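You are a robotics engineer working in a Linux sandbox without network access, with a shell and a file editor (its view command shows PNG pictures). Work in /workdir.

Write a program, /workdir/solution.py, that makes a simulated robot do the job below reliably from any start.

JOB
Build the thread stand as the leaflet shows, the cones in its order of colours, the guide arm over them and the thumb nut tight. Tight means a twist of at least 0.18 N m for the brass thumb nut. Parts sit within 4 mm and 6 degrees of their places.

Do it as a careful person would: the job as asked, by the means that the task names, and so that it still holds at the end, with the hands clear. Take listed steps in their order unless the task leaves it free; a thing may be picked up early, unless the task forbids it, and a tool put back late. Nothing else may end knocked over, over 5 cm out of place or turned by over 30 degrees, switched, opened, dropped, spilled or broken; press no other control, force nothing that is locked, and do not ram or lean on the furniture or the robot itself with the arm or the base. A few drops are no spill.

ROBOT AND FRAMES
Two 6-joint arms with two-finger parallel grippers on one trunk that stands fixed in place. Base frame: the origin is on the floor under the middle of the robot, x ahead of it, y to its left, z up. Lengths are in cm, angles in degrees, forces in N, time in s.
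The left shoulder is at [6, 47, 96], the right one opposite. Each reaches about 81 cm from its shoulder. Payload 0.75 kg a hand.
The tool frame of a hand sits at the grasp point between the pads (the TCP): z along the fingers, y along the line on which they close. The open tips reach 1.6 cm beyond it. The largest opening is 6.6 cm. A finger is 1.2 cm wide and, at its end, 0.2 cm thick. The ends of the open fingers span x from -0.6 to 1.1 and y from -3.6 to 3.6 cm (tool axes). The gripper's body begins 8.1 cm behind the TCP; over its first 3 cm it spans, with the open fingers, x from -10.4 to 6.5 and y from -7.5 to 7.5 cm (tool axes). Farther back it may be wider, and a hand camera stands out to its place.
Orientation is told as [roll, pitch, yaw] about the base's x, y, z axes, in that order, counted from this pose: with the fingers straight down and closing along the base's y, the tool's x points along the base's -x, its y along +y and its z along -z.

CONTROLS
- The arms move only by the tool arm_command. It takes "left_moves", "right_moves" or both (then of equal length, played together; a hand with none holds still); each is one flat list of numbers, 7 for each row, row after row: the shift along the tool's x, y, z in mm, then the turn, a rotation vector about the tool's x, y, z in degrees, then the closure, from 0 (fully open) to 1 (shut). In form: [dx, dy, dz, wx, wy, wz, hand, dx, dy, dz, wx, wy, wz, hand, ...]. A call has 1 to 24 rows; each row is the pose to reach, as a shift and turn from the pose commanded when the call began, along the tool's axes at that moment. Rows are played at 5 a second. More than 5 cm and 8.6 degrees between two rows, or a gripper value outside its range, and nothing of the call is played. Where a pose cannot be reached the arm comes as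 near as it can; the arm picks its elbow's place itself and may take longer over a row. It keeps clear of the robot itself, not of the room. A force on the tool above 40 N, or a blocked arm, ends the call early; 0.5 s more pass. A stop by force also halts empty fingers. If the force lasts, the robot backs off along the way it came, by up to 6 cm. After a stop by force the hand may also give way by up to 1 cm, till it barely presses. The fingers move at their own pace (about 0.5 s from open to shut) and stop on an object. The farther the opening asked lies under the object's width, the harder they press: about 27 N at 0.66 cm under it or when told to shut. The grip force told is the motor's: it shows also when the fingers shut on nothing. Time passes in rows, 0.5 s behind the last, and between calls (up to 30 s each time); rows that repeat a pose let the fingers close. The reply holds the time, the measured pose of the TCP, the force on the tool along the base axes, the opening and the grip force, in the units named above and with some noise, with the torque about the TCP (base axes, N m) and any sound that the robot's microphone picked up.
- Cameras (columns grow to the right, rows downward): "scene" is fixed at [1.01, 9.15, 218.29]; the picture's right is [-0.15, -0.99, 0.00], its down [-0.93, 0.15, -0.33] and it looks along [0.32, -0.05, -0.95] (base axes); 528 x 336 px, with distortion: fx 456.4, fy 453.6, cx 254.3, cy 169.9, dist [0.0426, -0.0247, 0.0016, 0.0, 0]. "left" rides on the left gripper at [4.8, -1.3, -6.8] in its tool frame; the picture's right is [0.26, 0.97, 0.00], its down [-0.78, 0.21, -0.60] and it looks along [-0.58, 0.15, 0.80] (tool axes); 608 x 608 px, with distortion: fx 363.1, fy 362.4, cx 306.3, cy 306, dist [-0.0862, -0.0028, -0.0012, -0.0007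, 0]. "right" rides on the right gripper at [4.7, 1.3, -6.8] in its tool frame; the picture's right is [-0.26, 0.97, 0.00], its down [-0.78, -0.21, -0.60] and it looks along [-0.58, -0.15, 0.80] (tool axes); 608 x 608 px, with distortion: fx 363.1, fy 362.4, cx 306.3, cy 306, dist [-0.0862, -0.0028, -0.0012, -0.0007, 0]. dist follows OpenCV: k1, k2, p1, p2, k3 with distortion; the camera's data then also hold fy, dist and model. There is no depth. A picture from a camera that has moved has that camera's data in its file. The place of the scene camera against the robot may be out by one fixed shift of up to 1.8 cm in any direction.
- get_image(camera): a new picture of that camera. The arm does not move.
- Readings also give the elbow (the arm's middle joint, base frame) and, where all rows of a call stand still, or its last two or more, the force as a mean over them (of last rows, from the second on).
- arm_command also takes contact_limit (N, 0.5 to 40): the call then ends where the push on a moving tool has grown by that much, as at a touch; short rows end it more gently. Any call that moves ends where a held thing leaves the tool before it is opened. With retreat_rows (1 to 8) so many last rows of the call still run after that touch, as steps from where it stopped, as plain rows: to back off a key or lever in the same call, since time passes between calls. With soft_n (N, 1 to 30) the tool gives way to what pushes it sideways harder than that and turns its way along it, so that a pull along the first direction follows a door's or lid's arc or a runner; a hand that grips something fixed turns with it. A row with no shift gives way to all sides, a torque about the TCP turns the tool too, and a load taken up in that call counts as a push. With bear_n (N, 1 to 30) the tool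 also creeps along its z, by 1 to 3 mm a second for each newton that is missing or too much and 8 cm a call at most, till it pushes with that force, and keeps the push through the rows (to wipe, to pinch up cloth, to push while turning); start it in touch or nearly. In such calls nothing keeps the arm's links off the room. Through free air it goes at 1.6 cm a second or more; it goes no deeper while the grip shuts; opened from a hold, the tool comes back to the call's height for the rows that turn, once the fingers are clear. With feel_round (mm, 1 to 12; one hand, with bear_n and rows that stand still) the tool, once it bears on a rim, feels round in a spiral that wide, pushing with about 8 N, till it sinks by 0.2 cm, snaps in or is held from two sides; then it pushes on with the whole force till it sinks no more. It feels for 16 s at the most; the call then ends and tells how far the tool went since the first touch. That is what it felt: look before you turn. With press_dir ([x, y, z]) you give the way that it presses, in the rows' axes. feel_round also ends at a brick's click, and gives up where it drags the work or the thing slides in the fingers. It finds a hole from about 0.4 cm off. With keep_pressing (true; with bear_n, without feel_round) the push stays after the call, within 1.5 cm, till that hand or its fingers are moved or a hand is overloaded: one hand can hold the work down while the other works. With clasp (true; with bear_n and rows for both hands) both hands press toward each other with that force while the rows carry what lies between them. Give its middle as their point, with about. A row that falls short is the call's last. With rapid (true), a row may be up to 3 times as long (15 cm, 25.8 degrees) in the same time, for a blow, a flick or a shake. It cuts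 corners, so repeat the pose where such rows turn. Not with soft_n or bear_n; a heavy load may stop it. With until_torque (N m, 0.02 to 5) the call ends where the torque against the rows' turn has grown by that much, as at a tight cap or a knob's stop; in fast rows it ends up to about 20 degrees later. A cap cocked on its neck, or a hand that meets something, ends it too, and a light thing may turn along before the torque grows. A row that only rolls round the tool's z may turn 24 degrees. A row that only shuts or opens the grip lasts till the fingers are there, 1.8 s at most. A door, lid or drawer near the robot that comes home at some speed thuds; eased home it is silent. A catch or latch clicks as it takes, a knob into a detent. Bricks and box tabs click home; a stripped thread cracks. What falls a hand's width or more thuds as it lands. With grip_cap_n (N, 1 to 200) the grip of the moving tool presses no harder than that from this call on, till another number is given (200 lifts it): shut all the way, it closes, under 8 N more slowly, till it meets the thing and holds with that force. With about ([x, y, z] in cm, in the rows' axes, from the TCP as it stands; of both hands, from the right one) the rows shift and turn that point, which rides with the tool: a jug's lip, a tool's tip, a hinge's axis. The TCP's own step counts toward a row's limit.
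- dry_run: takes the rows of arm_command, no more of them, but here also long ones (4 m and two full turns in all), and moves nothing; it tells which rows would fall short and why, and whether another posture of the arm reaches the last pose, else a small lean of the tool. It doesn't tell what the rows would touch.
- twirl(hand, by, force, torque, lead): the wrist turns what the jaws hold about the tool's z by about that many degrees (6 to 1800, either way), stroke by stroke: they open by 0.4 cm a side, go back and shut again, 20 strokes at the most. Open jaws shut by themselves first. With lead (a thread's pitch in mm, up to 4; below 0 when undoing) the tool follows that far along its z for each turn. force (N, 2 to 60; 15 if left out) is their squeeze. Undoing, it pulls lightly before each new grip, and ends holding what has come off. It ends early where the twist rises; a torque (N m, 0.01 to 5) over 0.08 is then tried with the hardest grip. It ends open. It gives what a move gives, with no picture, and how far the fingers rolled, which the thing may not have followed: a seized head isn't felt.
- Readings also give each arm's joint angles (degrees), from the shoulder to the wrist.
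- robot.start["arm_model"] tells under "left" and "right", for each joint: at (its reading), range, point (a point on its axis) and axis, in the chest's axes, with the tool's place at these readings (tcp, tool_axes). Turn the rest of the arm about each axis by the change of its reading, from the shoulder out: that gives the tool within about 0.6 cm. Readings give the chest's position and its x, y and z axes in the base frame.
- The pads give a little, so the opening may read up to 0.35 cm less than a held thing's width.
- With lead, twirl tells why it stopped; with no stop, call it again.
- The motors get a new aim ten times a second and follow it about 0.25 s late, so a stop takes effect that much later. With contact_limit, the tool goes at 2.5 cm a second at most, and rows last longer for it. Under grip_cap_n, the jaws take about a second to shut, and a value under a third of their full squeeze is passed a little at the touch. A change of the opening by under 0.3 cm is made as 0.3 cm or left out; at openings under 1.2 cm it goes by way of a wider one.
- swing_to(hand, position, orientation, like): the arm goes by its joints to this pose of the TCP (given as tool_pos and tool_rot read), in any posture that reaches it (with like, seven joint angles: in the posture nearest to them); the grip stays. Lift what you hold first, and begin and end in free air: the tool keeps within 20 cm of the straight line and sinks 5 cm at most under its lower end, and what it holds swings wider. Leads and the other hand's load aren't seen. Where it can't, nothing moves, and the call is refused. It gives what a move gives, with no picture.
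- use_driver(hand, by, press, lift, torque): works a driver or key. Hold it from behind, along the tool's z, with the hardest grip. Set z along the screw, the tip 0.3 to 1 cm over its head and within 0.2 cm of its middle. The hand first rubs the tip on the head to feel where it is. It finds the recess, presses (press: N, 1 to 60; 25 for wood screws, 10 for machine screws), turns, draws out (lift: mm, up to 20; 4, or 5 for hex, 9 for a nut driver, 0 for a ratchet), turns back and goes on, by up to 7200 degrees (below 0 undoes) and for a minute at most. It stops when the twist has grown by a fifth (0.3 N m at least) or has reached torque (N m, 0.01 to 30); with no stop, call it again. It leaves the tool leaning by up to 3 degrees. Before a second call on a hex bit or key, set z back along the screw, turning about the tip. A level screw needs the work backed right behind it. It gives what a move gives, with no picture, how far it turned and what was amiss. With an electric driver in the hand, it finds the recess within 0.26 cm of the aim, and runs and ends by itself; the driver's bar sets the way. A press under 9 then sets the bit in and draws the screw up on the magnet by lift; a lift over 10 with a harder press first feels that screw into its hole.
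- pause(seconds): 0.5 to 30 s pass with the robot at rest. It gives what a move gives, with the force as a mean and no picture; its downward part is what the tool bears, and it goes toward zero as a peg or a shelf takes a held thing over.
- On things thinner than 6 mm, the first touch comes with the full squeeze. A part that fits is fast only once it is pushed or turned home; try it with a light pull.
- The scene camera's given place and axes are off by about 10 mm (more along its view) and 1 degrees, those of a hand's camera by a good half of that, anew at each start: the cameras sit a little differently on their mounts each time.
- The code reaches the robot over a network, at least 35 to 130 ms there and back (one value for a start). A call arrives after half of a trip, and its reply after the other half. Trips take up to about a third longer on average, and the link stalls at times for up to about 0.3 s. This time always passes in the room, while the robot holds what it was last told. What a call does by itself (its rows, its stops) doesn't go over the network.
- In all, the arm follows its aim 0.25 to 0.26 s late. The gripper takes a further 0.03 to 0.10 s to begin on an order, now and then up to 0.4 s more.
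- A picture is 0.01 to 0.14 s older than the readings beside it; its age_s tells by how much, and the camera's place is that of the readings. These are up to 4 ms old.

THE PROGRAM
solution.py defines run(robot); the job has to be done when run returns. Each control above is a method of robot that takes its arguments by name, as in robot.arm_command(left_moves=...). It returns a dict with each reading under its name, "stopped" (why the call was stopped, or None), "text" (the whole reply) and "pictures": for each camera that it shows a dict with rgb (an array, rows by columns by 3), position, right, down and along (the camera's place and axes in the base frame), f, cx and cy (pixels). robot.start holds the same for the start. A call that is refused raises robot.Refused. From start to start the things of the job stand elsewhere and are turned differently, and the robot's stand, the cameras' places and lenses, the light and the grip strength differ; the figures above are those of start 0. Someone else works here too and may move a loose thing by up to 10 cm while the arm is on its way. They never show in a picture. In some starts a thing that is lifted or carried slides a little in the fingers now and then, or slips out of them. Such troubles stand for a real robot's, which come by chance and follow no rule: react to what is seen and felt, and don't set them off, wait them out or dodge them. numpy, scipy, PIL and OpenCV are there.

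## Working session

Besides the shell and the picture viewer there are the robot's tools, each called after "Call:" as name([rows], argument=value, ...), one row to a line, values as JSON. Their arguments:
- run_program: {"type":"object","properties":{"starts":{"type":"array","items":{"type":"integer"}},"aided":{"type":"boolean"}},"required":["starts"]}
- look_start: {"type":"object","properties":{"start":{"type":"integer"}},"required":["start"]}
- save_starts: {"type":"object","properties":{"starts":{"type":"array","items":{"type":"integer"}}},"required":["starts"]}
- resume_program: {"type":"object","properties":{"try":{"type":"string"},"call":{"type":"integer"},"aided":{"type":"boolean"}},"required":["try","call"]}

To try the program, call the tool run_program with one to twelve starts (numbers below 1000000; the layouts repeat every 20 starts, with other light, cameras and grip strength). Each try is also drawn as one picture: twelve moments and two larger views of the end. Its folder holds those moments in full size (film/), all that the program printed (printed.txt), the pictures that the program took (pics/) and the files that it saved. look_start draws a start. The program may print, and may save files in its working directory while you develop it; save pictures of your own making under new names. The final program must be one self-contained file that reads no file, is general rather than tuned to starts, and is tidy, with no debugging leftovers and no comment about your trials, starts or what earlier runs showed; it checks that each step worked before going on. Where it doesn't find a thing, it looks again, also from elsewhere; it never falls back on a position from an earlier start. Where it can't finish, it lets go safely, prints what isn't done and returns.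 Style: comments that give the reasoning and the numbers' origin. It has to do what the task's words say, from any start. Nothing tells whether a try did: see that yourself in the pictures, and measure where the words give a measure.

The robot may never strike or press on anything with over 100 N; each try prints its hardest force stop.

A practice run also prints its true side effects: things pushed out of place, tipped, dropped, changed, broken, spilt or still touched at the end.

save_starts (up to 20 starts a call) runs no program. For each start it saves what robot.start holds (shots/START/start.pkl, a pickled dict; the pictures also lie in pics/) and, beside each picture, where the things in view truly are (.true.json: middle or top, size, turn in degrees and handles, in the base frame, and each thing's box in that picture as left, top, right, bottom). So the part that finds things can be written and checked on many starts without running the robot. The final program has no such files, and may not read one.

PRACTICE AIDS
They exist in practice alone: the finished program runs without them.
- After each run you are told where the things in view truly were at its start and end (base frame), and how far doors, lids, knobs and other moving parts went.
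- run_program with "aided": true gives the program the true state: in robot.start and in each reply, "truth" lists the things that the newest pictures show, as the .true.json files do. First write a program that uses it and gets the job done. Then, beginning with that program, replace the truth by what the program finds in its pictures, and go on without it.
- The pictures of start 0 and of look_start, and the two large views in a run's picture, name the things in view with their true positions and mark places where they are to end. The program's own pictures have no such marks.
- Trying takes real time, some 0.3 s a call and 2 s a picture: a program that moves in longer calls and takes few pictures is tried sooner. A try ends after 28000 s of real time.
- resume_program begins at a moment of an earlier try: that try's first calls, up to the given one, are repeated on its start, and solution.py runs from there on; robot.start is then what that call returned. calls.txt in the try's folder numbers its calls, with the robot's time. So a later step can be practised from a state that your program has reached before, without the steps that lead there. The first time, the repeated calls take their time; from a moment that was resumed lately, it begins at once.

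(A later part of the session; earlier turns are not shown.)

```bash
cd /workdir; cat src/j_nut.py src/k_build.py
```

```text
# ---------------------------------------------------------------------------------------------
# Screwing the thumb nut down
# ---------------------------------------------------------------------------------------------

TIGHT = 0.18  # N m, as the job says


class Spanner:
    """The nut is too far out for an upright hand, so a tilted one swings round the stud in strokes.

    The pads limit the twist. They slip on the nut at about 0.01 N m for each newton of grip, which is
    enough for the job and too little to harm an M6 thread."""
    GRIP, HOME = GRIPS[NUT][0], MAST_SHOULDER + HUB_TOP
    FIRM = 0.12  # N m; twice what it takes to turn the nut while it runs free

    def __init__(self, hands, nut):
        """Choose the arm and tilt for a wide swing with little tilt, and mark the headings along it at which the twist is read."""
        self.hands, self.nut, room = hands, nut, hands.room_at(nut.seat)
        options = [(sweep(arm, room, self.GRIP, nut.seat.at(self.HOME), tilt), arm, tilt) for arm in hands.arms for tilt in TILTS]
        options = [(headings, arm, tilt) for headings, arm, tilt in options
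                   if len(headings) > 4 and stance(arm, room, self.GRIP, nut.place, np.median(headings), tilt, hover(NUT, self.GRIP))]
        if not options:
            raise Trouble("neither hand can turn the thumb nut")
        headings, self.arm, self.tilt = max(options, key=lambda option: np.ptp(option[0]) - 2.2 * option[2])
        # The twist swings up and down with the knurls every 30 degrees, so four readings 14 degrees apart give its mean.
        self.marks = np.linspace(headings[0], headings[-1], max(round(np.ptp(headings) / 14), 4) + 1)

    def at(self, heading, height=0.0):
        return raised(self.GRIP.tool(self.nut.place, heading, self.tilt), height)

    @property
    def heading(self):
        return bearing(self.arm.tool[:3, 2] - self.arm.tool[:3, 0])

    def turn_to(self, heading, push=0.0):
        """Swing round the stud; gives the twist about it that is read at the end (N m)."""
        arm, turn = self.arm, wrapped(heading - self.heading)
        headings = self.heading + np.linspace(0, turn, math.floor(abs(turn) / 7.5) + 2)[1:]
        reply = arm.follow([self.at(heading, -push) for heading in headings], free=not push)
        lever = (arm.tool[:3, 3] - self.nut.place[:3, 3]) / 100
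        return reply[arm.side + "_torque"][2] + np.cross(lever, reply[arm.side + "_wrist_force"])[2]

    def gap(self):
        """How far the nut still is over the guide arm's hub."""
        self.hands.scene.jostle(self.nut.seat.parent)
        for doubt in (0.03, 0.3):
            self.nut.loosen(spread([0, 0, doubt], 0))
            if self.hands.sees(self.nut, self.arm):
                return self.hands.offset(self.nut, self.nut.seat)[0][2] - self.HOME
        raise Trouble("the thumb nut doesn't show on the stud")

    def idle_stroke(self):
        """What the joints' own friction reads as at the marks."""
        self.turn_to(self.marks[0])
        return [self.turn_to(mark) for mark in self.marks[1:]]

    def stroke(self, first, idle):
        """Grip at a mark and turn till the swing ends, the nut stands or it walks out between the pads.
        Gives the mean twist at the end, and the gap at the start."""
        arm, twists = self.arm, []
        self.turn_to(self.marks[first])
        gap = self.gap()
        arm.settle(self.at(self.marks[first]), 0.15, PAD, tries=2)
        self.hands.close_on(arm, self.nut, self.GRIP)
        width = arm.width
        push = float(np.clip(gap - 0.35, 0.02, 0.2))  # makes the thread take hold; near the hub the tips have no room for it
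        for mark, friction in zip(self.marks[first + 1:], idle[first:]):
            twists.append(self.turn_to(mark, push) - friction)
            if (len(twists) > 3 and np.mean(twists[-4:]) > self.FIRM) or arm.width < width - 0.15:
                break
        twist = sum(twists[-4:]) / 4
        if twist > self.FIRM:
            self.turn_to(self.heading + 2.5, push)  # takes the mast back to the middle of its play
        else:
            self.nut.place = raised(self.nut.place, -THREAD * (self.marks[first] - mark) / 360 * (gap > 0))
        arm.set_opening(self.GRIP.width + SLACK)
        return twist, gap

    def screw_down(self):
        """Gives the twist that the nut has withstood on the guide arm."""
        hands, arm, middle = self.hands, self.arm, np.mean(self.marks)
        hands.part, arm.grip = self.nut, self.GRIP
        hands.park(hands.other(arm))
        hands.travel(arm, arm.joints_for(self.at(middle, hover(NUT, self.GRIP))))
        arm.set_opening(self.GRIP.width + SLACK)
        self.gap()
        arm.settle(self.at(middle), 0.2, PAD, speed=5)
        idle = np.median([self.idle_stroke() for _ in range(3)], 0)
        firm, twist = [], 0.0  # the twists of the latest strokes, as long as the pads have slipped in each
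        for _ in range(round(1.5 * (self.nut.seat.height - self.HOME) / THREAD * 360 / np.ptp(self.marks)) + 10):
            twist, gap = self.stroke((len(self.marks) - 5) // 2 * bool(firm), idle)
            firm = firm + [twist] if twist > self.FIRM else []
            # The thread keeps the highest twist that it has had. Eight readings tell their mean to 0.02 N m.
            twist = np.mean(sorted(firm)[-2:]) if len(firm) > 3 and gap < 0.3 else 0.0
            if twist > TIGHT + 0.02 or len(firm) > 7:
                break
        self.turn_to(middle)
        arm.rise(hover(NUT, self.GRIP))
        return twist


# ---------------------------------------------------------------------------------------------
# The job
# ---------------------------------------------------------------------------------------------

BOSSES, SOCKET = [(0, PITCH), (0, 0), (0, -PITCH)], [(SOCKET_X, 0)]
# The leaflet's steps in their order: each kind's places on the base, left to right, and its height there.
STEPS = {SPINDLE: (BOSSES, PLATE_TOP), DISH: (BOSSES, BOSS_TOP), SLEEVE: (BOSSES, BOSS_TOP + DISH_TOP),
         CONE: (BOSSES, BOSS_TOP + DISH_FLOOR), MAST: (SOCKET, PLATE_TOP), GUIDE: (SOCKET, PLATE_TOP + MAST_SHOULDER),
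         NUT: (SOCKET, PLATE_TOP + STUD_TOP - NUT_COLLAR)}
SPARE_TRIES = 8  # for each step, beyond one for each part
AWKWARD = 7.0  # the cost of a carry above which it pays to look for one in two stages


class Job(Hands):
    def __init__(self, robot):
        super().__init__(robot)
        self.seats, self.tight = {}, False
        self.roomy = {}  # the places at which loose parts have been found to have room enough

    def lookouts(self):
        """Go through the lookouts, with a picture at each."""
        for arm in self.arms:
            self.park(self.other(arm))
            arm.set_opening(OPEN)
            for lookout in LOOKOUTS:
                self.travel(arm, self.posture(arm, *lookout))
                self.look(arm)
                yield lookout

    def survey(self):
        scene = self.scene
        for arm in self.arms:
            arm.line(raised(arm.tool, max(33 - arm.tool[2, 3], 0.5)))
        for _ in self.lookouts():
            pass
        for kind in (BASE, RACK):
            if not self.find(kind):
                raise Trouble(f"the {kind.name} isn't to be seen")
        if not self.search(lambda: scene.all(LEAFLET), apply(scene.one(BASE).place, [15, 0, 10])):
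            raise Trouble("the leaflet isn't to be seen")
        for kind in SOUGHT:
            self.find(kind)
        self.park(self.arms[1])
        for _ in range(4):
            if scene.leaflet_hues is None:
                self.look_at(self.arms[0], [apply(scene.one(LEAFLET).place @ LEAFLET_FACE, [0, 10.5, 5])], distances=(35,), anew=True)
        if scene.leaflet_hues is None:
            raise Trouble("the leaflet's colours can't be read")
        self.stock_rack()

    def stock_rack(self):
        """The rack looks the same from both ends; the mast, which towers over one of them, tells them apart."""
        rack = self.scene.one(RACK)
        arm = min(self.arms, key=lambda arm: np.linalg.norm(rack.place[:3, 3] - arm.kin.shoulder))
        for _ in range(4):
            shot = self.look_at(arm, [apply(rack.place, [0, y, 11]) for y in (-7, 7)], distances=(30,), across=rack.place[:3, 1], anew=True)
            ends = [Seat(rack, pose(None, [0, way * RACK_MAST, 0]), RACK_FLOOR) for way in (1, -1)] if shot else []
            supports = [self.scene.fit(shot, end.linked, MAST.shape, None, self.scene.screens(shot), IN_A_HOLE)[0].support for end in ends]
            if shot and max(supports) > 0.45 and np.ptp(supports) > 0.12:
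                break
        else:
            raise Trouble("the mast isn't to be seen in the rack")
        rack.place = rack.place @ pose(rz(180 * np.argmax(supports)))
        for kind, y in [(SPINDLE, y) for y in RACK_SPINDLES] + [(MAST, RACK_MAST)]:
            seat = Seat(rack, pose(None, [0, y, 0]), RACK_FLOOR, RACK_TOP)
            place, link = seat.linked()
            thing = self.scene.add(kind, place, IN_A_HOLE, link)
            thing.seat = seat
            self.scene.measure(shot, thing)

    def search(self, found, near=None):
        """Look round a point, then all over the bench, until `found()` holds."""
        for arm in 2 * sorted(self.arms, key=lambda arm: np.linalg.norm(near - arm.kin.shoulder)) if near is not None else ():
            if not found():
                self.look_at(arm, [near], distances=(25, 33), dips=(40, 60), anew=True)
        lookouts = self.lookouts()
        while not found() and next(lookouts, None):
            pass
        return found()

    def find(self, kind):
        """See to it that all things of a kind are accounted for."""
        near = next((apply(stray.place, UP) for stray in self.scene.strays(kind)), None)
        return self.search(lambda: self.scene.count(kind) == SOUGHT[kind][0], near)

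    def occupant(self, seat):
        return next((thing for thing in self.scene.things if thing.seat is seat), None)

    def nominal(self, kind):
        """Where the parts of a kind are to end."""
        spots, height = STEPS[kind]
        return [self.scene.one(BASE).place @ pose(None, [*spot, height]) for spot in spots]

    def make_seats(self, kind):
        """Rods go into the base; all else goes onto a rod, which may lean a little."""
        base, (spots, height) = self.scene.one(BASE), STEPS[kind]
        if kind in RODS:
            return [Seat(base, pose(None, [*spot, 0]), height, BOSS_TOP if kind is SPINDLE else SOCKET_TOP) for spot in spots]
        if spots is BOSSES:
            return [Seat(self.occupant(seat), np.eye(4), height - PLATE_TOP, SPINDLE_TOP) for seat in self.seats[SPINDLE]]
        mast = self.occupant(self.seats[MAST][0])
        yaw = bearing((inv(mast.place) @ base.place)[:3, 0])
        entries = (STUD_TOP, TENON_TOP) if kind is GUIDE else (STUD_TOP,)
        return [Seat(mast, pose(rz(yaw - wrapped(yaw, 90))), height - PLATE_TOP, *entries)]

    def taking(self, thing, but=(), to_come=()):
        return stances(self.arms, self.room_at(thing.seat, [thing, *but], to_come), thing.kind, thing.place, thing.seat)

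    def giving(self, kind, seat):
        return stances(self.arms, self.room_at(seat), kind, seat.place, seat)

    def bare_spots(self, thing):
        """Places on the bench where a part fits with room for the fingers, those in front of the base first."""
        kind, room = thing.kind, Room(self.scene, [thing], to_come=[(k, place) for k in STEPS for place in self.nominal(k)])
        best = apply(self.scene.one(BASE).place, [-14, 0, 0])[:2]
        on_the_bench = cv2.morphologyEx(self.scene.bare.astype(np.uint8), cv2.MORPH_CLOSE, np.ones((3, 3))) & (GRID[..., 0] > 26)
        outline = kind.shape.points[::5] * [1, 1, 0]
        for yaw in np.arange(0, kind.symmetry or 1, 30):
            mask = footprint(kind, yaw, 1.5)
            cover = cv2.filter2D(on_the_bench.astype(np.float32), -1, mask / mask.sum(), borderType=cv2.BORDER_CONSTANT)
            cells, chosen = GRID[::3, ::3][cover[::3, ::3] > 0.97], []
            for cell in sorted(cells, key=lambda cell: np.linalg.norm(cell - best)):
                place = pose(rz(yaw), [*cell, 0])
                if (all(np.linalg.norm(cell - other) > 6 for other in chosen)
                        and room.distances(np.c_[apply(place, outline), np.zeros(len(outline))]).min() > 3):
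                    chosen.append(cell)
                    yield Seat(None, place, 0.0)
                    if len(chosen) == (3 if kind.symmetry else 8):
                        break

    def best_relay(self, thing, taking, giving=None, to_come=()):
        """The cheapest first stage of a carry that goes on to `giving`: its total cost, its spot and its stances."""
        room, options = Room(self.scene, [thing], to_come=to_come), [(np.inf, None, None, None)]
        for spot in self.bare_spots(thing) if taking and thing.kind not in RODS else ():
            there = stances(self.arms, room, thing.kind, spot.place)
            cost, first, second = best_carry(taking, there)
            options.append((cost + best_carry(there, giving or there)[0], spot, first, second))
        return min(options, key=lambda option: option[0])

    def carry(self, thing, seat, taking, giving):
        """Take a part and put it on a seat. If it won't go on, back off and come anew, watched from elsewhere."""
        arm = giving.arm
        arm.set_opening(min(arm.opening, taking.grip.width + SLACK))
        self.travel(arm, taking.joints[-1])
        self.post_watcher(thing, seat, giving, taking.joints[:1])
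        self.take(thing, taking)
        for last in (False, False, True):
            try:
                seen = self.put(seat, giving)
                break
            except Trouble as trouble:
                if last or isinstance(trouble, Slipped) or not arm.load:
                    raise
                print(f"{trouble}; trying again")
            self.back_off(arm)
            giving = self.stance_in_hand(arm, [seat])[1]
            self.post_watcher(thing, seat, giving, across=rz(giving.heading)[:, 0])
        if seat.parent:
            self.verify(thing, seat, seen)

    def stance_in_hand(self, arm, seats):
        """The first of the seats that a part can be brought to as it now sits between the pads, and the stance for it."""
        thing = arm.load
        self.check_load(arm, None, 0.1, 1.5)
        tilt = math.degrees(math.atan2(-thing.place[0, 2], -thing.place[2, 2]))
        for seat in seats:
            option = best_stance(arm, self.room_at(seat), thing.kind, arm.grip, seat.place, tilt, max(hover(thing.kind, arm.grip), clearing(seat)))
            if option:
                return seat, option
        raise Trouble(f"the {arm.side} arm can't set the {thing.kind.name} down as it holds it")

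    def verify(self, thing, seat, seen):
        """The part has to show on its seat, within the job's 4 mm and 6 degrees less the doubt of the sighting."""
        sightings = thing.sightings - seen
        if not seen:
            thing.loosen(spread([0.2, 0.2, 0.5], [2, 2, 0]))
        if not self.search(lambda: thing.sightings > sightings, seat.place[:3, 3]):
            self.lose(thing)
            raise Trouble(f"the {thing.kind.name} isn't on its seat")
        foot, lean = self.offset(thing, seat)
        # A rod's foot shows poorly, but within 1 cm of a hole and as low as its floor it can only be in it.
        if np.linalg.norm(foot[:2]) > (1.0 if thing.kind in RODS else 0.35) or not -0.7 < foot[2] - seat.height < 0.3 or lean > 5:
            thing.seat = Seat(seat.parent, seat.frame, foot[2], *seat.entries)
            raise Trouble(f"the {thing.kind.name} doesn't sit right")
        if thing.kind in RODS:
            self.scene.bed(thing)

    def lose(self, thing):
        """A part that has fallen is somewhere on the bench, most likely under where it was."""
        place = thing.world
        thing.move_to(pose(rz(bearing(place[:3, 0])), [*place[:2, 3], 0]), None, spread([1, 1, 0.01], [0.1, 0.1, 5]))
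        thing.seat, thing.misses = None, 1

    def let_fall(self, arm):
        """A part that slips out right over the seat it came from or goes to is caught by it, which is yet to be seen."""
        thing, arm.load = arm.load, None
        self.lose(thing)
        for seat in filter(None, [arm.source, *self.seats.get(thing.kind, [])]):
            if not self.occupant(seat) and np.linalg.norm((seat.place - thing.place)[:2, 3]) < 1.5:
                thing.move_to(*seat.linked(), IN_A_HOLE)
                thing.seat, thing.misses = seat, 1

    def back_off(self, arm):
        """Straight up is free wherever the hands work: rods, holes and parts all stand upright."""
        if not arm.load:
            arm.set_opening(max(arm.width, arm.grip.width) + SLACK if arm.closure > 0.99 else arm.opening)
        for _ in range(6):
            to_things, to_other = self.room_for(arm).gaps(arm, arm.q, arm.width, loaded=True)
            if to_things < 2 and to_other > 0:
                arm.rise(2.5)

    def set_down(self, arm):
        """Put what a hand holds back into the rack, or on the bare bench."""
        thing = arm.load
        seat, giving = self.stance_in_hand(arm, [arm.source] if thing.kind in RODS else self.bare_spots(thing))
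        self.post_watcher(thing, seat, giving)
        self.put(seat, giving)

    def empty_hands(self):
        for arm in self.arms:
            try:
                arm.check_grip()
            except Slipped:
                self.let_fall(arm)
            self.back_off(arm)
        for arm in self.arms:
            if arm.load:
                self.set_down(arm)
        if self.part and self.part.seat and self.part.misses:
            self.verify(self.part, self.part.seat, False)

    def suits(self, thing, seat):
        """A part that hangs on a seat has to be put right there; a cone goes where the leaflet shows its colour."""
        def hangs_on(part):
            return bool(part.seat) and part.seat.parent is seat.parent and part.seat.frame is seat.frame

        if any(map(hangs_on, self.scene.all(thing.kind))):
            return hangs_on(thing)
        if thing.kind is CONE:
            return np.argmax(np.array(self.scene.leaflet_hues) @ thing.hue) == self.seats[CONE].index(seat)
        return True

    def advance(self, kind, seats):
        """Bring one part of a kind onto one of the open seats, or a stage nearer to it."""
        scene = self.scene
        if kind in SOUGHT:
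            self.find(kind)
        parts = [thing for thing in scene.all(kind) if thing.seat not in self.seats[kind] and thing not in scene.strays(kind)]
        taking, giving = {thing: self.taking(thing) for thing in parts}, {seat: self.giving(kind, seat) for seat in seats}
        carries = {(thing, seat): best_carry(taking[thing], giving[seat]) for thing in parts for seat in seats if self.suits(thing, seat)}
        if not carries:
            raise Trouble(f"no {kind.name} is to be found for the open seats")
        # Parts are dealt out to the seats as a whole, so that no hard pair is left over for the end.
        deals = [[pair for pair in zip(order, seats) if pair in carries] for order in itertools.permutations(parts + [None] * len(seats), len(seats))]
        deal = min(deals, key=lambda deal: sum(min(carries[pair][0], 2 * AWKWARD) - 100 for pair in deal))
        # The seat that is hardest to reach is served first, while its neighbours are low.
        thing, seat = max(deal, key=lambda pair: (carries[pair][2].cost if carries[pair][2] else -1 - (not taking[pair[0]])))
        cost, first, second = carries[thing, seat]
        if cost > AWKWARD:
            relay = self.best_relay(thing, taking[thing], giving[seat])
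            if relay[0] + 1 < cost:
                return self.carry(thing, *relay[1:])
        if not first:
            return self.make_room(thing)
        self.carry(thing, seat, first, second)

    def make_room(self, thing):
        """Move a loose neighbour that keeps the fingers from a part."""
        loose = [other for other in self.scene.things if other.kind in STEPS and not other.seat and other is not thing]
        for other in sorted(loose, key=lambda other: np.linalg.norm(other.place[:3, 3] - thing.place[:3, 3]))[:2]:
            if len(self.taking(thing, [other])) > len(self.taking(thing)):
                relay = self.best_relay(other, self.taking(other))
                if relay[1]:
                    return self.carry(other, *relay[1:])
        raise Trouble(f"neither hand can get the {thing.kind.name} to its seat")

    def clear_ahead(self, kind):
        """Move away, while they can still be reached, the later parts that the growing stand would hem in."""
        order = list(STEPS)
        for thing in self.scene.things:
            judged = np.linalg.norm(thing.place[:3, 3] - self.roomy.get(thing, np.inf)) < 1.5
            if thing.kind in order[order.index(kind) + 1:] and not (thing.seat or thing.misses or judged):
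                earlier = order[:order.index(thing.kind)]
                gone = [other for other in self.scene.things if other.kind in earlier]
                to_come = [(k, place) for k in earlier + [thing.kind] * (STEPS[thing.kind][0] is BOSSES) for place in self.nominal(k)]
                later = min((option.cost for option in self.taking(thing, gone, to_come).values()), default=np.inf)
                if later > 3:
                    taking = self.taking(thing)
                    relay = self.best_relay(thing, taking, to_come=to_come)
                    if not relay[1] or relay[2].cost + 1 > later:
                        continue
                    self.carry(thing, *relay[1:])
                self.roomy[thing] = thing.place[:3, 3].copy()

    def persist(self, done, act, tries):
        """Act until a step is done. After any trouble the hands are emptied and the bench is seen afresh."""
        upset = False
        for _ in range(tries):
            try:
                if upset:
                    self.empty_hands()
                upset = False
                if done():
                    return
                act()
            except Trouble as trouble:
                print(trouble)
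                upset = True
        if upset or not done():
            raise Trouble("too many tries have failed")

    def install(self, kind):
        seats = self.seats[kind] = self.make_seats(kind)

        def act():
            self.clear_ahead(kind)
            self.advance(kind, [seat for seat in seats if not self.occupant(seat)])

        self.persist(lambda: all(map(self.occupant, seats)), act, len(seats) + SPARE_TRIES)

    def tighten(self):
        seat = self.seats[NUT][0]
        if not self.occupant(seat):
            return self.install(NUT)
        twist = Spanner(self, self.occupant(seat)).screw_down()
        if twist < TIGHT:
            raise Trouble("the thumb nut hasn't come down tight on the guide arm")
        self.tight, seat.height = True, Spanner.HOME
        print(f"the thumb nut holds a twist of {twist:.2f} N m")

    def build(self):
        self.persist(lambda: self.scene.all(MAST), self.survey, 3)
        for kind in STEPS:
            self.install(kind)
        self.persist(lambda: self.tight, self.tighten, 5)

    def undone(self):
        """What is missing or out of place, as last seen."""
        faults = []
        for kind, (spots, _) in STEPS.items():
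            right = 0
            for seat in filter(self.occupant, self.seats.get(kind, [])):
                foot, lean = self.offset(self.occupant(seat), seat)
                right += np.linalg.norm(foot - seat.height * UP) < 0.4 and lean < 6
            if right < len(spots):
                faults.append(f"{kind.name}: {right} of {len(spots)} in place")
        return faults + ["the thumb nut isn't tight"] * (not self.tight)

    def finish(self):
        """Empty the hands, look the stand over and take the arms out of the way."""
        def look_over():
            for arm in self.arms if self.scene.all(BASE) else ():
                self.look_at(arm, [apply(self.scene.one(BASE).place, [2, 0, z]) for z in (3, 22)], distances=(36,), dips=(25, 40))
                self.park(arm)

        for action in (self.empty_hands, self.empty_hands, look_over):
            try:
                action()
            except Trouble as trouble:
                print(trouble)


def run(robot):
    job = Job(robot)
    try:
        job.build()
    except Trouble as trouble:
        print(f"giving up: {trouble}")
    job.finish()
    faults = job.undone()
    print("not done: " + "; ".join(faults) if faults else "the thread stand is built")
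```

```bash
cd /workdir; cat src/i_job.py; cat src/h_plan.py
```

```text
# ---------------------------------------------------------------------------------------------
# The robot's skills: looking, travelling, taking a part and putting it on its seat
# ---------------------------------------------------------------------------------------------

# Tool poses of the left arm (x, y, z, heading, tilt), mirrored for the right one. They are high enough to
# clear anything in the kit, cover the bench between them, and differ enough to show the joints' errors.
LOOKOUTS = [(33, 8, 34, -10, -8), (36, 10, 30, -12, 20), (28, 24, 32, -40, 5), (32, 27, 36, 5, -12), (48, 30, 35, 0, -5),
            (50, 24, 33, -85, -10)]
PARKING = (22, 34, 34, -25, 0)
RODS = (SPINDLE, MAST)


def loose_in_hand(thing, grip, slide, turn):
    """The doubt of a held part: it can slide between the pads and turn about their axis, but hardly else."""
    lever = carried(np.eye(6), -thing.place[:3, :3] @ grip.point)
    sideways, awry = min(slide / 3, 0.04), min(turn / 3, 0.5 + turn / 15)
    return lever @ spread([slide, sideways, slide], [awry, turn, awry]) @ lever.T


def aim_within(thing):
    """A cone's bore is wide; the chamfers that lead the other parts are 0.1 cm."""
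    return 0.25 if thing.kind is CONE else 0.08


class Hands:
    def __init__(self, robot):
        self.robot, self.belief, self.rng = robot, Belief(), np.random.default_rng(1)
        self.arms = [Arm(self, "left"), Arm(self, "right")]
        self.scene = Scene(self.belief, self.arms)
        self.watcher = None  # the idle arm, while its camera is on the seat that the other one serves
        self.part = None  # the part that a hand has last reached for

    def call(self, control, **arguments):
        try:
            reply = getattr(self.robot, control)(**arguments)
        except self.robot.Refused as refusal:
            raise Refusal(f"{control} was refused: {refusal}")
        for arm in self.arms:
            arm.take_readings(reply)
        return reply

    def other(self, arm):
        return self.arms[arm is self.arms[0]]

    def look(self, *arms):
        """All pictures are taken before any is worked on, since the joints creep meanwhile."""
        arms = [arm for arm in arms if arm]
        pictures = [self.robot.get_image(camera=arm.side)["pictures"][arm.side] for arm in arms]
        shots = [self.scene.develop(arm, picture) for arm, picture in zip(arms, pictures)]
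        for shot in shots:
            self.scene.take_in(shot)
        return shots

    def sees(self, thing, *arms):
        return any(thing in shot.seen for shot in self.look(*arms))

    def posture(self, arm, x, y, z, heading, tilt):
        side = 1 if arm.side == "left" else -1
        return arm.joints_for(pose(grip_axes(side * heading, tilt), [x, side * y, z]))

    def room_for(self, arm, but=()):
        other = self.other(arm)
        return Room(self.scene, but, arm_balls(other, other.q, other.width))

    def travel(self, arm, q, ask_for_room=True):
        """Go to a posture by a clear way. If there is none, or the arm is stopped, the other one makes room."""
        if not allowed(arm, q):
            raise Trouble(f"the {arm.side} arm doesn't reach there")
        for last in (False, True):
            try:
                path = route(arm, q, self.room_for(arm), self.rng)
                if path is None:
                    raise Trouble(f"no clear way for the {arm.side} arm")
                for waypoint in path:
                    if np.abs(waypoint - arm.q).max() > 0.3 or not arm.synced:
                        arm.swing(waypoint)
                return
            except Trouble as trouble:
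                if last or isinstance(trouble, Slipped):
                    raise
            if ask_for_room and not self.other(arm).load:
                self.park(self.other(arm), False)

    def park(self, arm, ask_for_room=True):
        self.travel(arm, self.posture(arm, *PARKING), ask_for_room)

    def viewpoints(self, arm, targets, room, screens, across=None, distances=(19, 25, 33), dips=(12, 25, 40, 60), anew=False):
        """Postures from which the arm's camera sees the target points, the best first. Seen at a right angle
        to the level direction `across`, they show just what another camera can't tell: the depth."""
        middle, found = np.mean(targets, 0), []
        radial = bearing(middle - arm.kin.shoulder)
        for heading, dip, distance in itertools.product(radial + np.arange(-90, 91, 15), dips, distances):
            # The camera looks 36 degrees above the fingers; the targets go 10 degrees below its axis,
            # where the fingers hide nothing.
            R = grip_axes(heading, 90 - dip - 36 + 10)
            ray = rz(bearing(R @ arm.seat[:3, 2])) @ rot([0, dip * DEG, 0])[:, 0]
            eye = middle - distance * ray
            q = arm.joints_for(pose(R, eye - R @ arm.seat[:3, 3]))
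            if allowed(arm, q) and abs(q[4]) > 8:  # with a straight wrist, the robot may split the roll another way
                cost = distance / 15 + abs(dip - 25) / 50 + abs(heading - radial) / 200
                if across is not None:
                    cost += 1.2 / max(abs(math.sin((bearing(ray) - bearing(across)) * DEG)), 0.2)
                if anew:
                    cost += sum(2 for before in arm.eyes[-4:] if angle(middle - before, ray) < 20)
                found.append((cost + 6 * hidden_by(screens, eye, np.array(targets)).mean(), q))
        found.sort(key=lambda option: option[0])
        return (q for _, q in found if room.gap(arm, q, OPEN) > 2)

    def take_up(self, arm, viewpoints):
        """Go to the first of the viewpoints that can be reached."""
        for q in itertools.islice(viewpoints, 5):
            try:
                self.travel(arm, q)
            except Slipped:
                raise
            except Trouble:
                continue
            arm.set_opening(OPEN)
            arm.eyes.append(apply(arm.tool, arm.seat[:3, 3]))
            return True
        return False

    def look_at(self, arm, targets, **options):
        screens = [(thing.kind.shape, thing.world, 0.2) for thing in self.scene.things
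                   if np.linalg.norm(thing.world[:2, 3] - np.mean(targets, 0)[:2]) > 1.5]
        if self.take_up(arm, self.viewpoints(arm, targets, self.room_for(arm), screens, **options)):
            return self.look(arm)[0]
        return None

    def post_watcher(self, thing, seat, giving, postures=(), across=None):
        """Put the idle arm where it sees the part meet its seat from the side, clear of the other's postures.
        With `across`, it goes to a new place, from where that direction shows."""
        arm, watcher = giving.arm, self.other(giving.arm)
        room = Room(self.scene, (), np.vstack([arm_balls(arm, q, 4.0) for q in [arm.q, *postures, *giving.joints[[0, -1]]]]
                                              + [outline_balls(thing.kind, seat.at(h))[::4] for h in (seat.height, seat.entry + 2)]))
        tool = giving.grip.tool(seat.at(seat.entry), giving.heading, giving.tilt)
        targets = [seat.at(seat.entry + h)[:3, 3] for h in (-1.5, 0, 0.8, thing.kind.height / 4)]
        screens = [(HAND, tool, 0.5)] + [(other.kind.shape, other.world, 0.2) for other in self.scene.things
                                         if other not in (thing, seat.parent, *self.touched_at(seat))]
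        anew, across = across is not None, rz(giving.heading)[:, 0] if across is None else across
        if seat.parent and self.take_up(watcher, self.viewpoints(watcher, targets, room, screens, across, anew=anew)):
            self.watcher = watcher
        else:
            self.watcher = None
            self.park(watcher)

    def touched_at(self, seat):
        """The rod that a seat is on, with all that is on it already."""
        on_a_rod = seat and seat.parent and seat.parent.kind in RODS
        return [seat.parent] + self.scene.riders(seat.parent) if on_a_rod else []

    def room_at(self, seat, but=(), to_come=()):
        """What a hand has to keep clear of at a seat: of all that is on its rod, only the guide arm's bar."""
        touched = self.touched_at(seat)
        bars = [(CROSS_BAR, thing.place) for thing in touched if thing.kind is GUIDE and thing not in but]
        return Room(self.scene, [*touched, *but], to_come=[*to_come, *bars])

    def close_on(self, arm, thing, grip):
        arm.set_opening(0)
        if not grip.width - 0.55 < arm.width < grip.width + 0.3:  # the pads give by up to 0.35 cm
            raise Trouble(f"the fingers shut to {arm.width:.1f} cm on the {thing.kind.name}")

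    def take(self, thing, stance):
        """Come down on a part, looking again on the way in case it has been moved, grip it and lift it."""
        arm, grip, kind = stance.arm, stance.grip, thing.kind
        planned, lift = thing.place.copy(), max(clearing(thing.seat), 3.0)
        self.part, arm.grip = thing, grip

        def goal(height):
            turned = wrapped(bearing(thing.place[:3, 0]) - bearing(planned[:3, 0])) if kind.symmetry else 0
            return raised(grip.tool(thing.place, stance.heading + turned, stance.tilt), height)

        def check(doubt):
            if not thing.seat:
                thing.loosen(spread([doubt, doubt, 0], [0, 0, 5 * doubt * bool(kind.symmetry)]))
            if not self.sees(thing, arm):
                thing.misses += 1
            if thing.misses or np.linalg.norm(apply(thing.place, grip.point) - apply(planned, grip.point)) > 0.8:
                raise Trouble(f"the {kind.name} isn't where it was")

        top = max(hover(kind, grip), clearing(thing.seat) * bool(self.touched_at(thing.seat)))
        self.travel(arm, arm.joints_for(goal(top)))
        arm.set_opening(grip.width + SLACK)
        check(0.15)
        arm.line(goal(hover(kind, grip) - 2.2))
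        check(0.03)
        arm.settle(goal(0), 0.15, PAD, speed=5)
        check(0.03)
        if np.linalg.norm(arm.miss(goal(0), PAD)[:3]) > 0.25:
            arm.settle(goal(0), 0.2, PAD)
        self.close_on(arm, thing, grip)
        held = inv(arm.tool) @ thing.place
        held[1, 3] -= apply(held, grip.point)[1]  # the fingers centre it
        arm.load, arm.load_width, arm.source = thing, arm.width, thing.seat
        thing.place, thing.holder, thing.seat = held, arm, None
        self.belief.renew(thing.slot, loose_in_hand(thing, grip, 0.1, 0.9 if kind in RODS else 1.5))
        arm.views = 0
        arm.rise(lift)
        self.check_load(arm)

    def check_load(self, arm, watcher=None, slide=0.0, turn=0.0):
        """Measure how the part sits in the hand, where it may have slid and turned by about so much (cm, degrees),
        or by more if the pictures say so. The watcher's view goes first: it is the more telling one."""
        thing, grip = arm.load, arm.grip
        arm.check_grip()
        thing.loosen(loose_in_hand(thing, grip, max(slide, 0.015), max(turn, 0.1)))
        shots = self.look(arm, watcher)[::-1]
        jumps = [loose_in_hand(thing, grip, *jump) for jump in ((0.2, 3), (0.6, 9))]
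        arm.views = 1 if self.scene.has_jumped(shots, thing, jumps) or slide else arm.views + 1
        # The hand's own camera sees the part the same way each time, errors included, so that tells ever less.
        for _ in range(2):
            if any([self.scene.measure(shot, thing, worth=arm.views ** -2.0 if shot.arm is arm else 1.0) for shot in shots]):
                return
            thing.loosen(loose_in_hand(thing, grip, 1.0, 18))
            arm.views = 1
        raise Trouble(f"the {thing.kind.name} can't be made out in the {arm.side} hand")

    def blind_side(self, thing, seat):
        """The largest level doubt of a part's foot against its seat, as a vector (cm)."""
        slope = held_against(thing.frame, lambda: seat.parent.frame(seat.frame @ pose(None, UP * seat.entry)))()[1][:2]
        values, vectors = np.linalg.eigh(slope @ self.belief.cov @ slope.T)
        return np.r_[vectors[:, 1] * math.sqrt(values[1]), 0]

    def tool_over(self, seat, stance, height, aside=(0, 0, 0)):
        """The tool's pose that puts the part in hand on the seat's axis, turned as the stance has it."""
        thing, target = stance.arm.load, seat.at(height)
        turned = target[:3, :3].T @ grip_axes(stance.heading, stance.tilt) @ thing.place[:3, :3]
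        yaw = math.degrees(math.atan2(turned[1, 0] - turned[0, 1], turned[0, 0] + turned[1, 1]))
        if thing.kind.symmetry:
            yaw -= wrapped(yaw, thing.kind.symmetry)
        return pose(None, aside) @ target @ pose(rz(yaw)) @ inv(thing.place)

    def offset(self, thing, seat):
        """A part's foot in the seat's frame, and the angle between their axes."""
        relative = inv(seat.at(0)) @ thing.world
        return relative[:3, 3], angle(relative[:3, 2], UP)

    def line_up(self, seat, stance, height, aside):
        arm, foot = stance.arm, stance.arm.load.place[:3, 3]
        for _ in range(3):
            arm.settle(self.tool_over(seat, stance, height, aside), aim_within(arm.load), foot, speed=4, tries=3)
            self.check_load(arm, self.watcher)
            miss = arm.miss(self.tool_over(seat, stance, height, aside), foot)
            if np.linalg.norm(miss[:2]) < aim_within(arm.load) and np.linalg.norm(miss[3:5]) < 1.2 * DEG:
                return

    def watch_anew(self, seat, stance):
        """Move the watcher to where it shows what the pictures so far have told least."""
        arm = stance.arm
        self.post_watcher(arm.load, seat, stance, across=self.blind_side(arm.load, seat))
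        self.check_load(arm, self.watcher)

    def feel_after(self, seat, arm):
        """Where the part's foot has got to in the seat's frame, after a touch that may have shifted both."""
        if self.touched_at(seat):
            self.scene.jostle(seat.parent)
        self.check_load(arm, self.watcher, 0.05, 0.5)
        return self.offset(arm.load, seat)[0]

    def stir(self, seat, stance, height, shift=0.35, lean=1.2):
        """Under a light push, lead the part twice round its place, by up to `shift` cm and `lean` degrees.
        That slips it off a rim or a ledge, and frees it where it binds."""
        arm, goal = stance.arm, self.tool_over(seat, stance, height)
        foot = pose(None, arm.load.place[:3, 3])
        twists = [min(k / 2, (16 - k) / 2, 1) * np.r_[shift * rz(45 * k)[:, 0], lean * DEG * (rz(-45 * k)[:, 0] + UP * math.sin(k))]
                  for k in range(17)]
        arm.follow([nudged(goal @ foot, twist) @ inv(foot) for twist in twists], free=False)

    def enter(self, seat, stance, entry):
        """Thread the part onto its seat. The arm gives about 1 cm for 7 N, so a miss only presses lightly.
        After two misses the aim goes round the place that the cameras tell, in case they are a little out."""
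        arm, thing = stance.arm, stance.arm.load
        depth, enough = min(0.9, entry - seat.height + 0.3), min(0.45, 0.6 * (entry - seat.height))
        for misses, turn in enumerate((0, 0, 0, 180, 90, 270)):
            if misses == 1 or (misses == 0 and np.linalg.norm(self.blind_side(thing, seat)) > 1.2 * aim_within(thing)):
                self.watch_anew(seat, stance)
            aside = rz(turn) @ unit(self.blind_side(thing, seat)) * 1.6 * aim_within(thing) * (misses > 1)
            self.line_up(seat, stance, entry + 0.45, aside)
            arm.line(self.tool_over(seat, stance, entry - depth, aside), speed=2, free=False)
            for stirred in (False, True):
                foot = self.feel_after(seat, arm)
                if np.linalg.norm(foot[:2]) > 0.8:  # no part gets down beside its seat nearer than 1 cm
                    break
                if foot[2] < entry - enough:
                    return
                if not stirred:
                    self.stir(seat, stance, entry - depth)
            arm.rise(entry + 1.0 - foot[2], speed=3)
        raise Trouble(f"the {thing.kind.name} won't go onto its seat")

    def let_go(self, arm, seat):
        """Open the fingers. The part drops by what it still lacked, and settles within its play."""
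        thing, arm.load = arm.load, None
        place, link = thing.frame()
        lacking, tilt = place[2, 3] - seat.place[2, 3], 2.5 if thing.kind is GUIDE else 1.0
        doubt = spread([0.1, 0.1, 0.1 + abs(lacking) / 2], [tilt, tilt, tilt * bool(thing.kind.symmetry)])
        thing.move_to(raised(place, -lacking), link, doubt)
        thing.seat = seat if seat.parent else None
        arm.set_opening(arm.grip.width + SLACK)
        if self.touched_at(seat):
            self.scene.jostle(seat.parent)

    def put(self, seat, stance):
        """Put the part in hand on a seat and let go; tells whether it shows there. Once it is threaded on, it is
        let go even if it binds, since it is mostly the hand that cocks it."""
        arm, thing = stance.arm, stance.arm.load
        self.travel(arm, arm.joints_for(self.tool_over(seat, stance, seat.entry + 2)))
        self.check_load(arm, self.watcher, 0.04, 0.4)
        for entry in seat.entries:
            self.enter(seat, stance, entry)
        for press in (0.8, 1.3, None):  # cm: up to 9 N
            arm.line(self.tool_over(seat, stance, seat.height - 0.2), speed=4, free=False)
            height = self.feel_after(seat, arm)[2]
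            if height < seat.height + 0.2 or not press:
                break
            self.stir(seat, stance, height - press)
        self.let_go(arm, seat)
        arm.rise(max(hover(thing.kind, stance.grip), clearing(seat)), speed=8, free=True)
        return self.sees(thing, arm, self.watcher)


# ---------------------------------------------------------------------------------------------
# Planning: which arm takes a part, by what grip, with what tilt and heading
# ---------------------------------------------------------------------------------------------

PAD = np.array([0.33, 0.0, 1.0])  # middle of the pads' ends in the tool's frame, 0.65 cm behind the tips
SLACK = 1.5  # how much wider than a part the fingers open round it


class Grip:
    """The pads' place on a part, its width there, and the hand's heading against the part (None: any)."""

    def __init__(self, point, width, facing=None, cost=0.0):
        self.point, self.width, self.facing, self.cost = np.array(point, float), width, facing, cost

    def tool(self, place, heading, tilt):
        R = grip_axes(heading, tilt)
        return pose(R, apply(place, self.point) - R @ PAD)


# The finger tips stay 0.3 cm above whatever lies under them. Tall parts are taken near the top, from
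# where they hang straight; the guide arm as near to its hub and to its weight's middle as reach allows.
GRIPS = {
    SPINDLE: [Grip((0, 0, 8.2), 0.8)],
    DISH: [Grip((0, 0, 1.35), 2.0)],
    SLEEVE: [Grip((0, 0, 2.1), 2.95)],
    CONE: [Grip((0, 0, 7.4), 4.4)],
    NUT: [Grip((0, 0, 1.1), 2.74)],
    MAST: [Grip((0, 0, 17.6), 1.2, 0), Grip((0, 0, 20.1), 0.78, 0, 0.5)] + [Grip((0, 0, 21.5), 0.58, f, 2.0) for f in (30, 45, 60)],
    GUIDE: [Grip((-3.3, 0, 1.05), 1.2, f) for f in (0, 180)] + [Grip((0, 0, 1.2), 2.4, f, 0.3) for f in (0, 180)]
    + [Grip((-SOCKET_X, y, 1.05), 1.4, f, 0.5 + 0.15 * abs(y)) for y in (-5, -2.2, 2.2, 5) for f in (90, -90)],
}
TILTS = (0, 10, 20, 28, 36, 43, 50, 56, 64, 72)


class Seat:
    """Where a part is to go: `height` up the axis of a frame on its parent (of the room, without one).
    At each of the `entries`, the highest first, its foot has to find a hole or a peg."""

    def __init__(self, parent, frame, height, *entries):
        self.parent, self.frame, self.height, self.entries = parent, frame, height, entries
        self.entry = max(entries, default=height)

    def at(self, height):
        return (self.parent.world if self.parent else np.eye(4)) @ self.frame @ pose(None, UP * height)

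    @property
    def place(self):
        return self.at(self.height)

    def linked(self):
        return self.parent.frame(self.frame @ pose(None, UP * self.height))


class Stance:
    """A way to come straight down on a place with a grip."""

    def __init__(self, arm, grip, heading, tilt, joints, cost):
        self.arm, self.grip, self.heading, self.tilt, self.joints, self.cost = arm, grip, heading, tilt, joints, cost


def stance(arm, room, grip, place, heading, tilt, rise):
    """Judge one way to stand over a place, from the grip itself up to `rise`; None if it won't do."""
    tool, joints = grip.tool(place, heading, tilt), []
    for height in np.linspace(0, rise, math.ceil(rise / 3) + 1):
        joints.append(arm.joints_for(raised(tool, height), joints[-1] if joints else None))
        if not allowed(arm, joints[-1]):
            return None
    joints = np.array(joints)
    straight, stretch = np.abs(joints[:, 4]).min(), joints[:, 2].min()
    # With the wrist nearly straight, two of its joints would have to whirl to keep the tool's axes.
    if straight < 9 or np.abs(np.diff(joints, axis=0)).max() > 22:
        return None
    gap = np.inf
    for q in joints:
        gap = min(gap, room.gap(arm, q, grip.width + SLACK, tips_low=True))
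        if gap < 0.15:
            return None
    cost = (tilt / 45) ** 2 + 3 * max(1.3 - gap, 0) ** 2 + max(45 - stretch, 0) ** 2 / 400 + max(20 - straight, 0) / 12
    return Stance(arm, grip, heading, tilt, joints, cost + np.abs(joints[0, [3, 5]]).sum() / 250)


def best_stance(arm, room, kind, grip, place, tilt, rise):
    if grip.facing is None:
        headings = bearing(place[:3, 3] - arm.kin.shoulder) + np.arange(-100, 101, 12.5)
    else:
        headings = bearing(place[:3, 0]) + grip.facing + np.arange(0, 360, kind.symmetry)
    options = (stance(arm, room, grip, place, heading, tilt, rise) for heading in headings)
    return min(filter(None, options), key=lambda option: option.cost, default=None)


def stances(arms, room, kind, place, seat=None):
    """The best stance over a place for each arm, grip and tilt that has one."""
    found = {}
    for arm, grip, tilt in itertools.product(arms, GRIPS[kind], TILTS):
        found[arm, grip, tilt] = best_stance(arm, room, kind, grip, place, tilt, max(hover(kind, grip), clearing(seat)))
    return {key: option for key, option in found.items() if option}


def best_carry(taking, giving):
    """The cheapest pair of stances that share arm, grip and tilt, so that the part stays upright."""
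    pairs = [(taking[key].cost + giving[key].cost + key[1].cost, taking[key], giving[key]) for key in taking if key in giving]
    return min(pairs, key=lambda pair: pair[0], default=(np.inf, None, None))


def hover(kind, grip):
    """How far above its grip the hand waits, with the finger tips 2.8 cm over the part."""
    return kind.height - grip.point[2] + 3.5


def clearing(seat):
    """How far a part has to rise to be 2 cm clear of its seat."""
    return 2 + (seat.entry - seat.height if seat else 0)


def sweep(arm, room, grip, place, tilt):
    """The headings, highest first, through which a tilted hand can swing round an upright axis."""
    middle = bearing(place[:3, 3] - arm.kin.shoulder)

    def within_reach(heading):
        joints = [arm.joints_for(raised(grip.tool(place, heading, tilt), height)) for height in (0, 1)]
        return all(allowed(arm, q) and q[2] > 24 and abs(q[4]) > 14 and room.gap(arm, q, grip.width + SLACK) > 1 for q in joints)

    sides = [list(itertools.takewhile(within_reach, middle + way * np.arange(0, 70, 3.5))) for way in (1, -1)]
    return np.array(sides[0][:0:-1] + sides[1])
```

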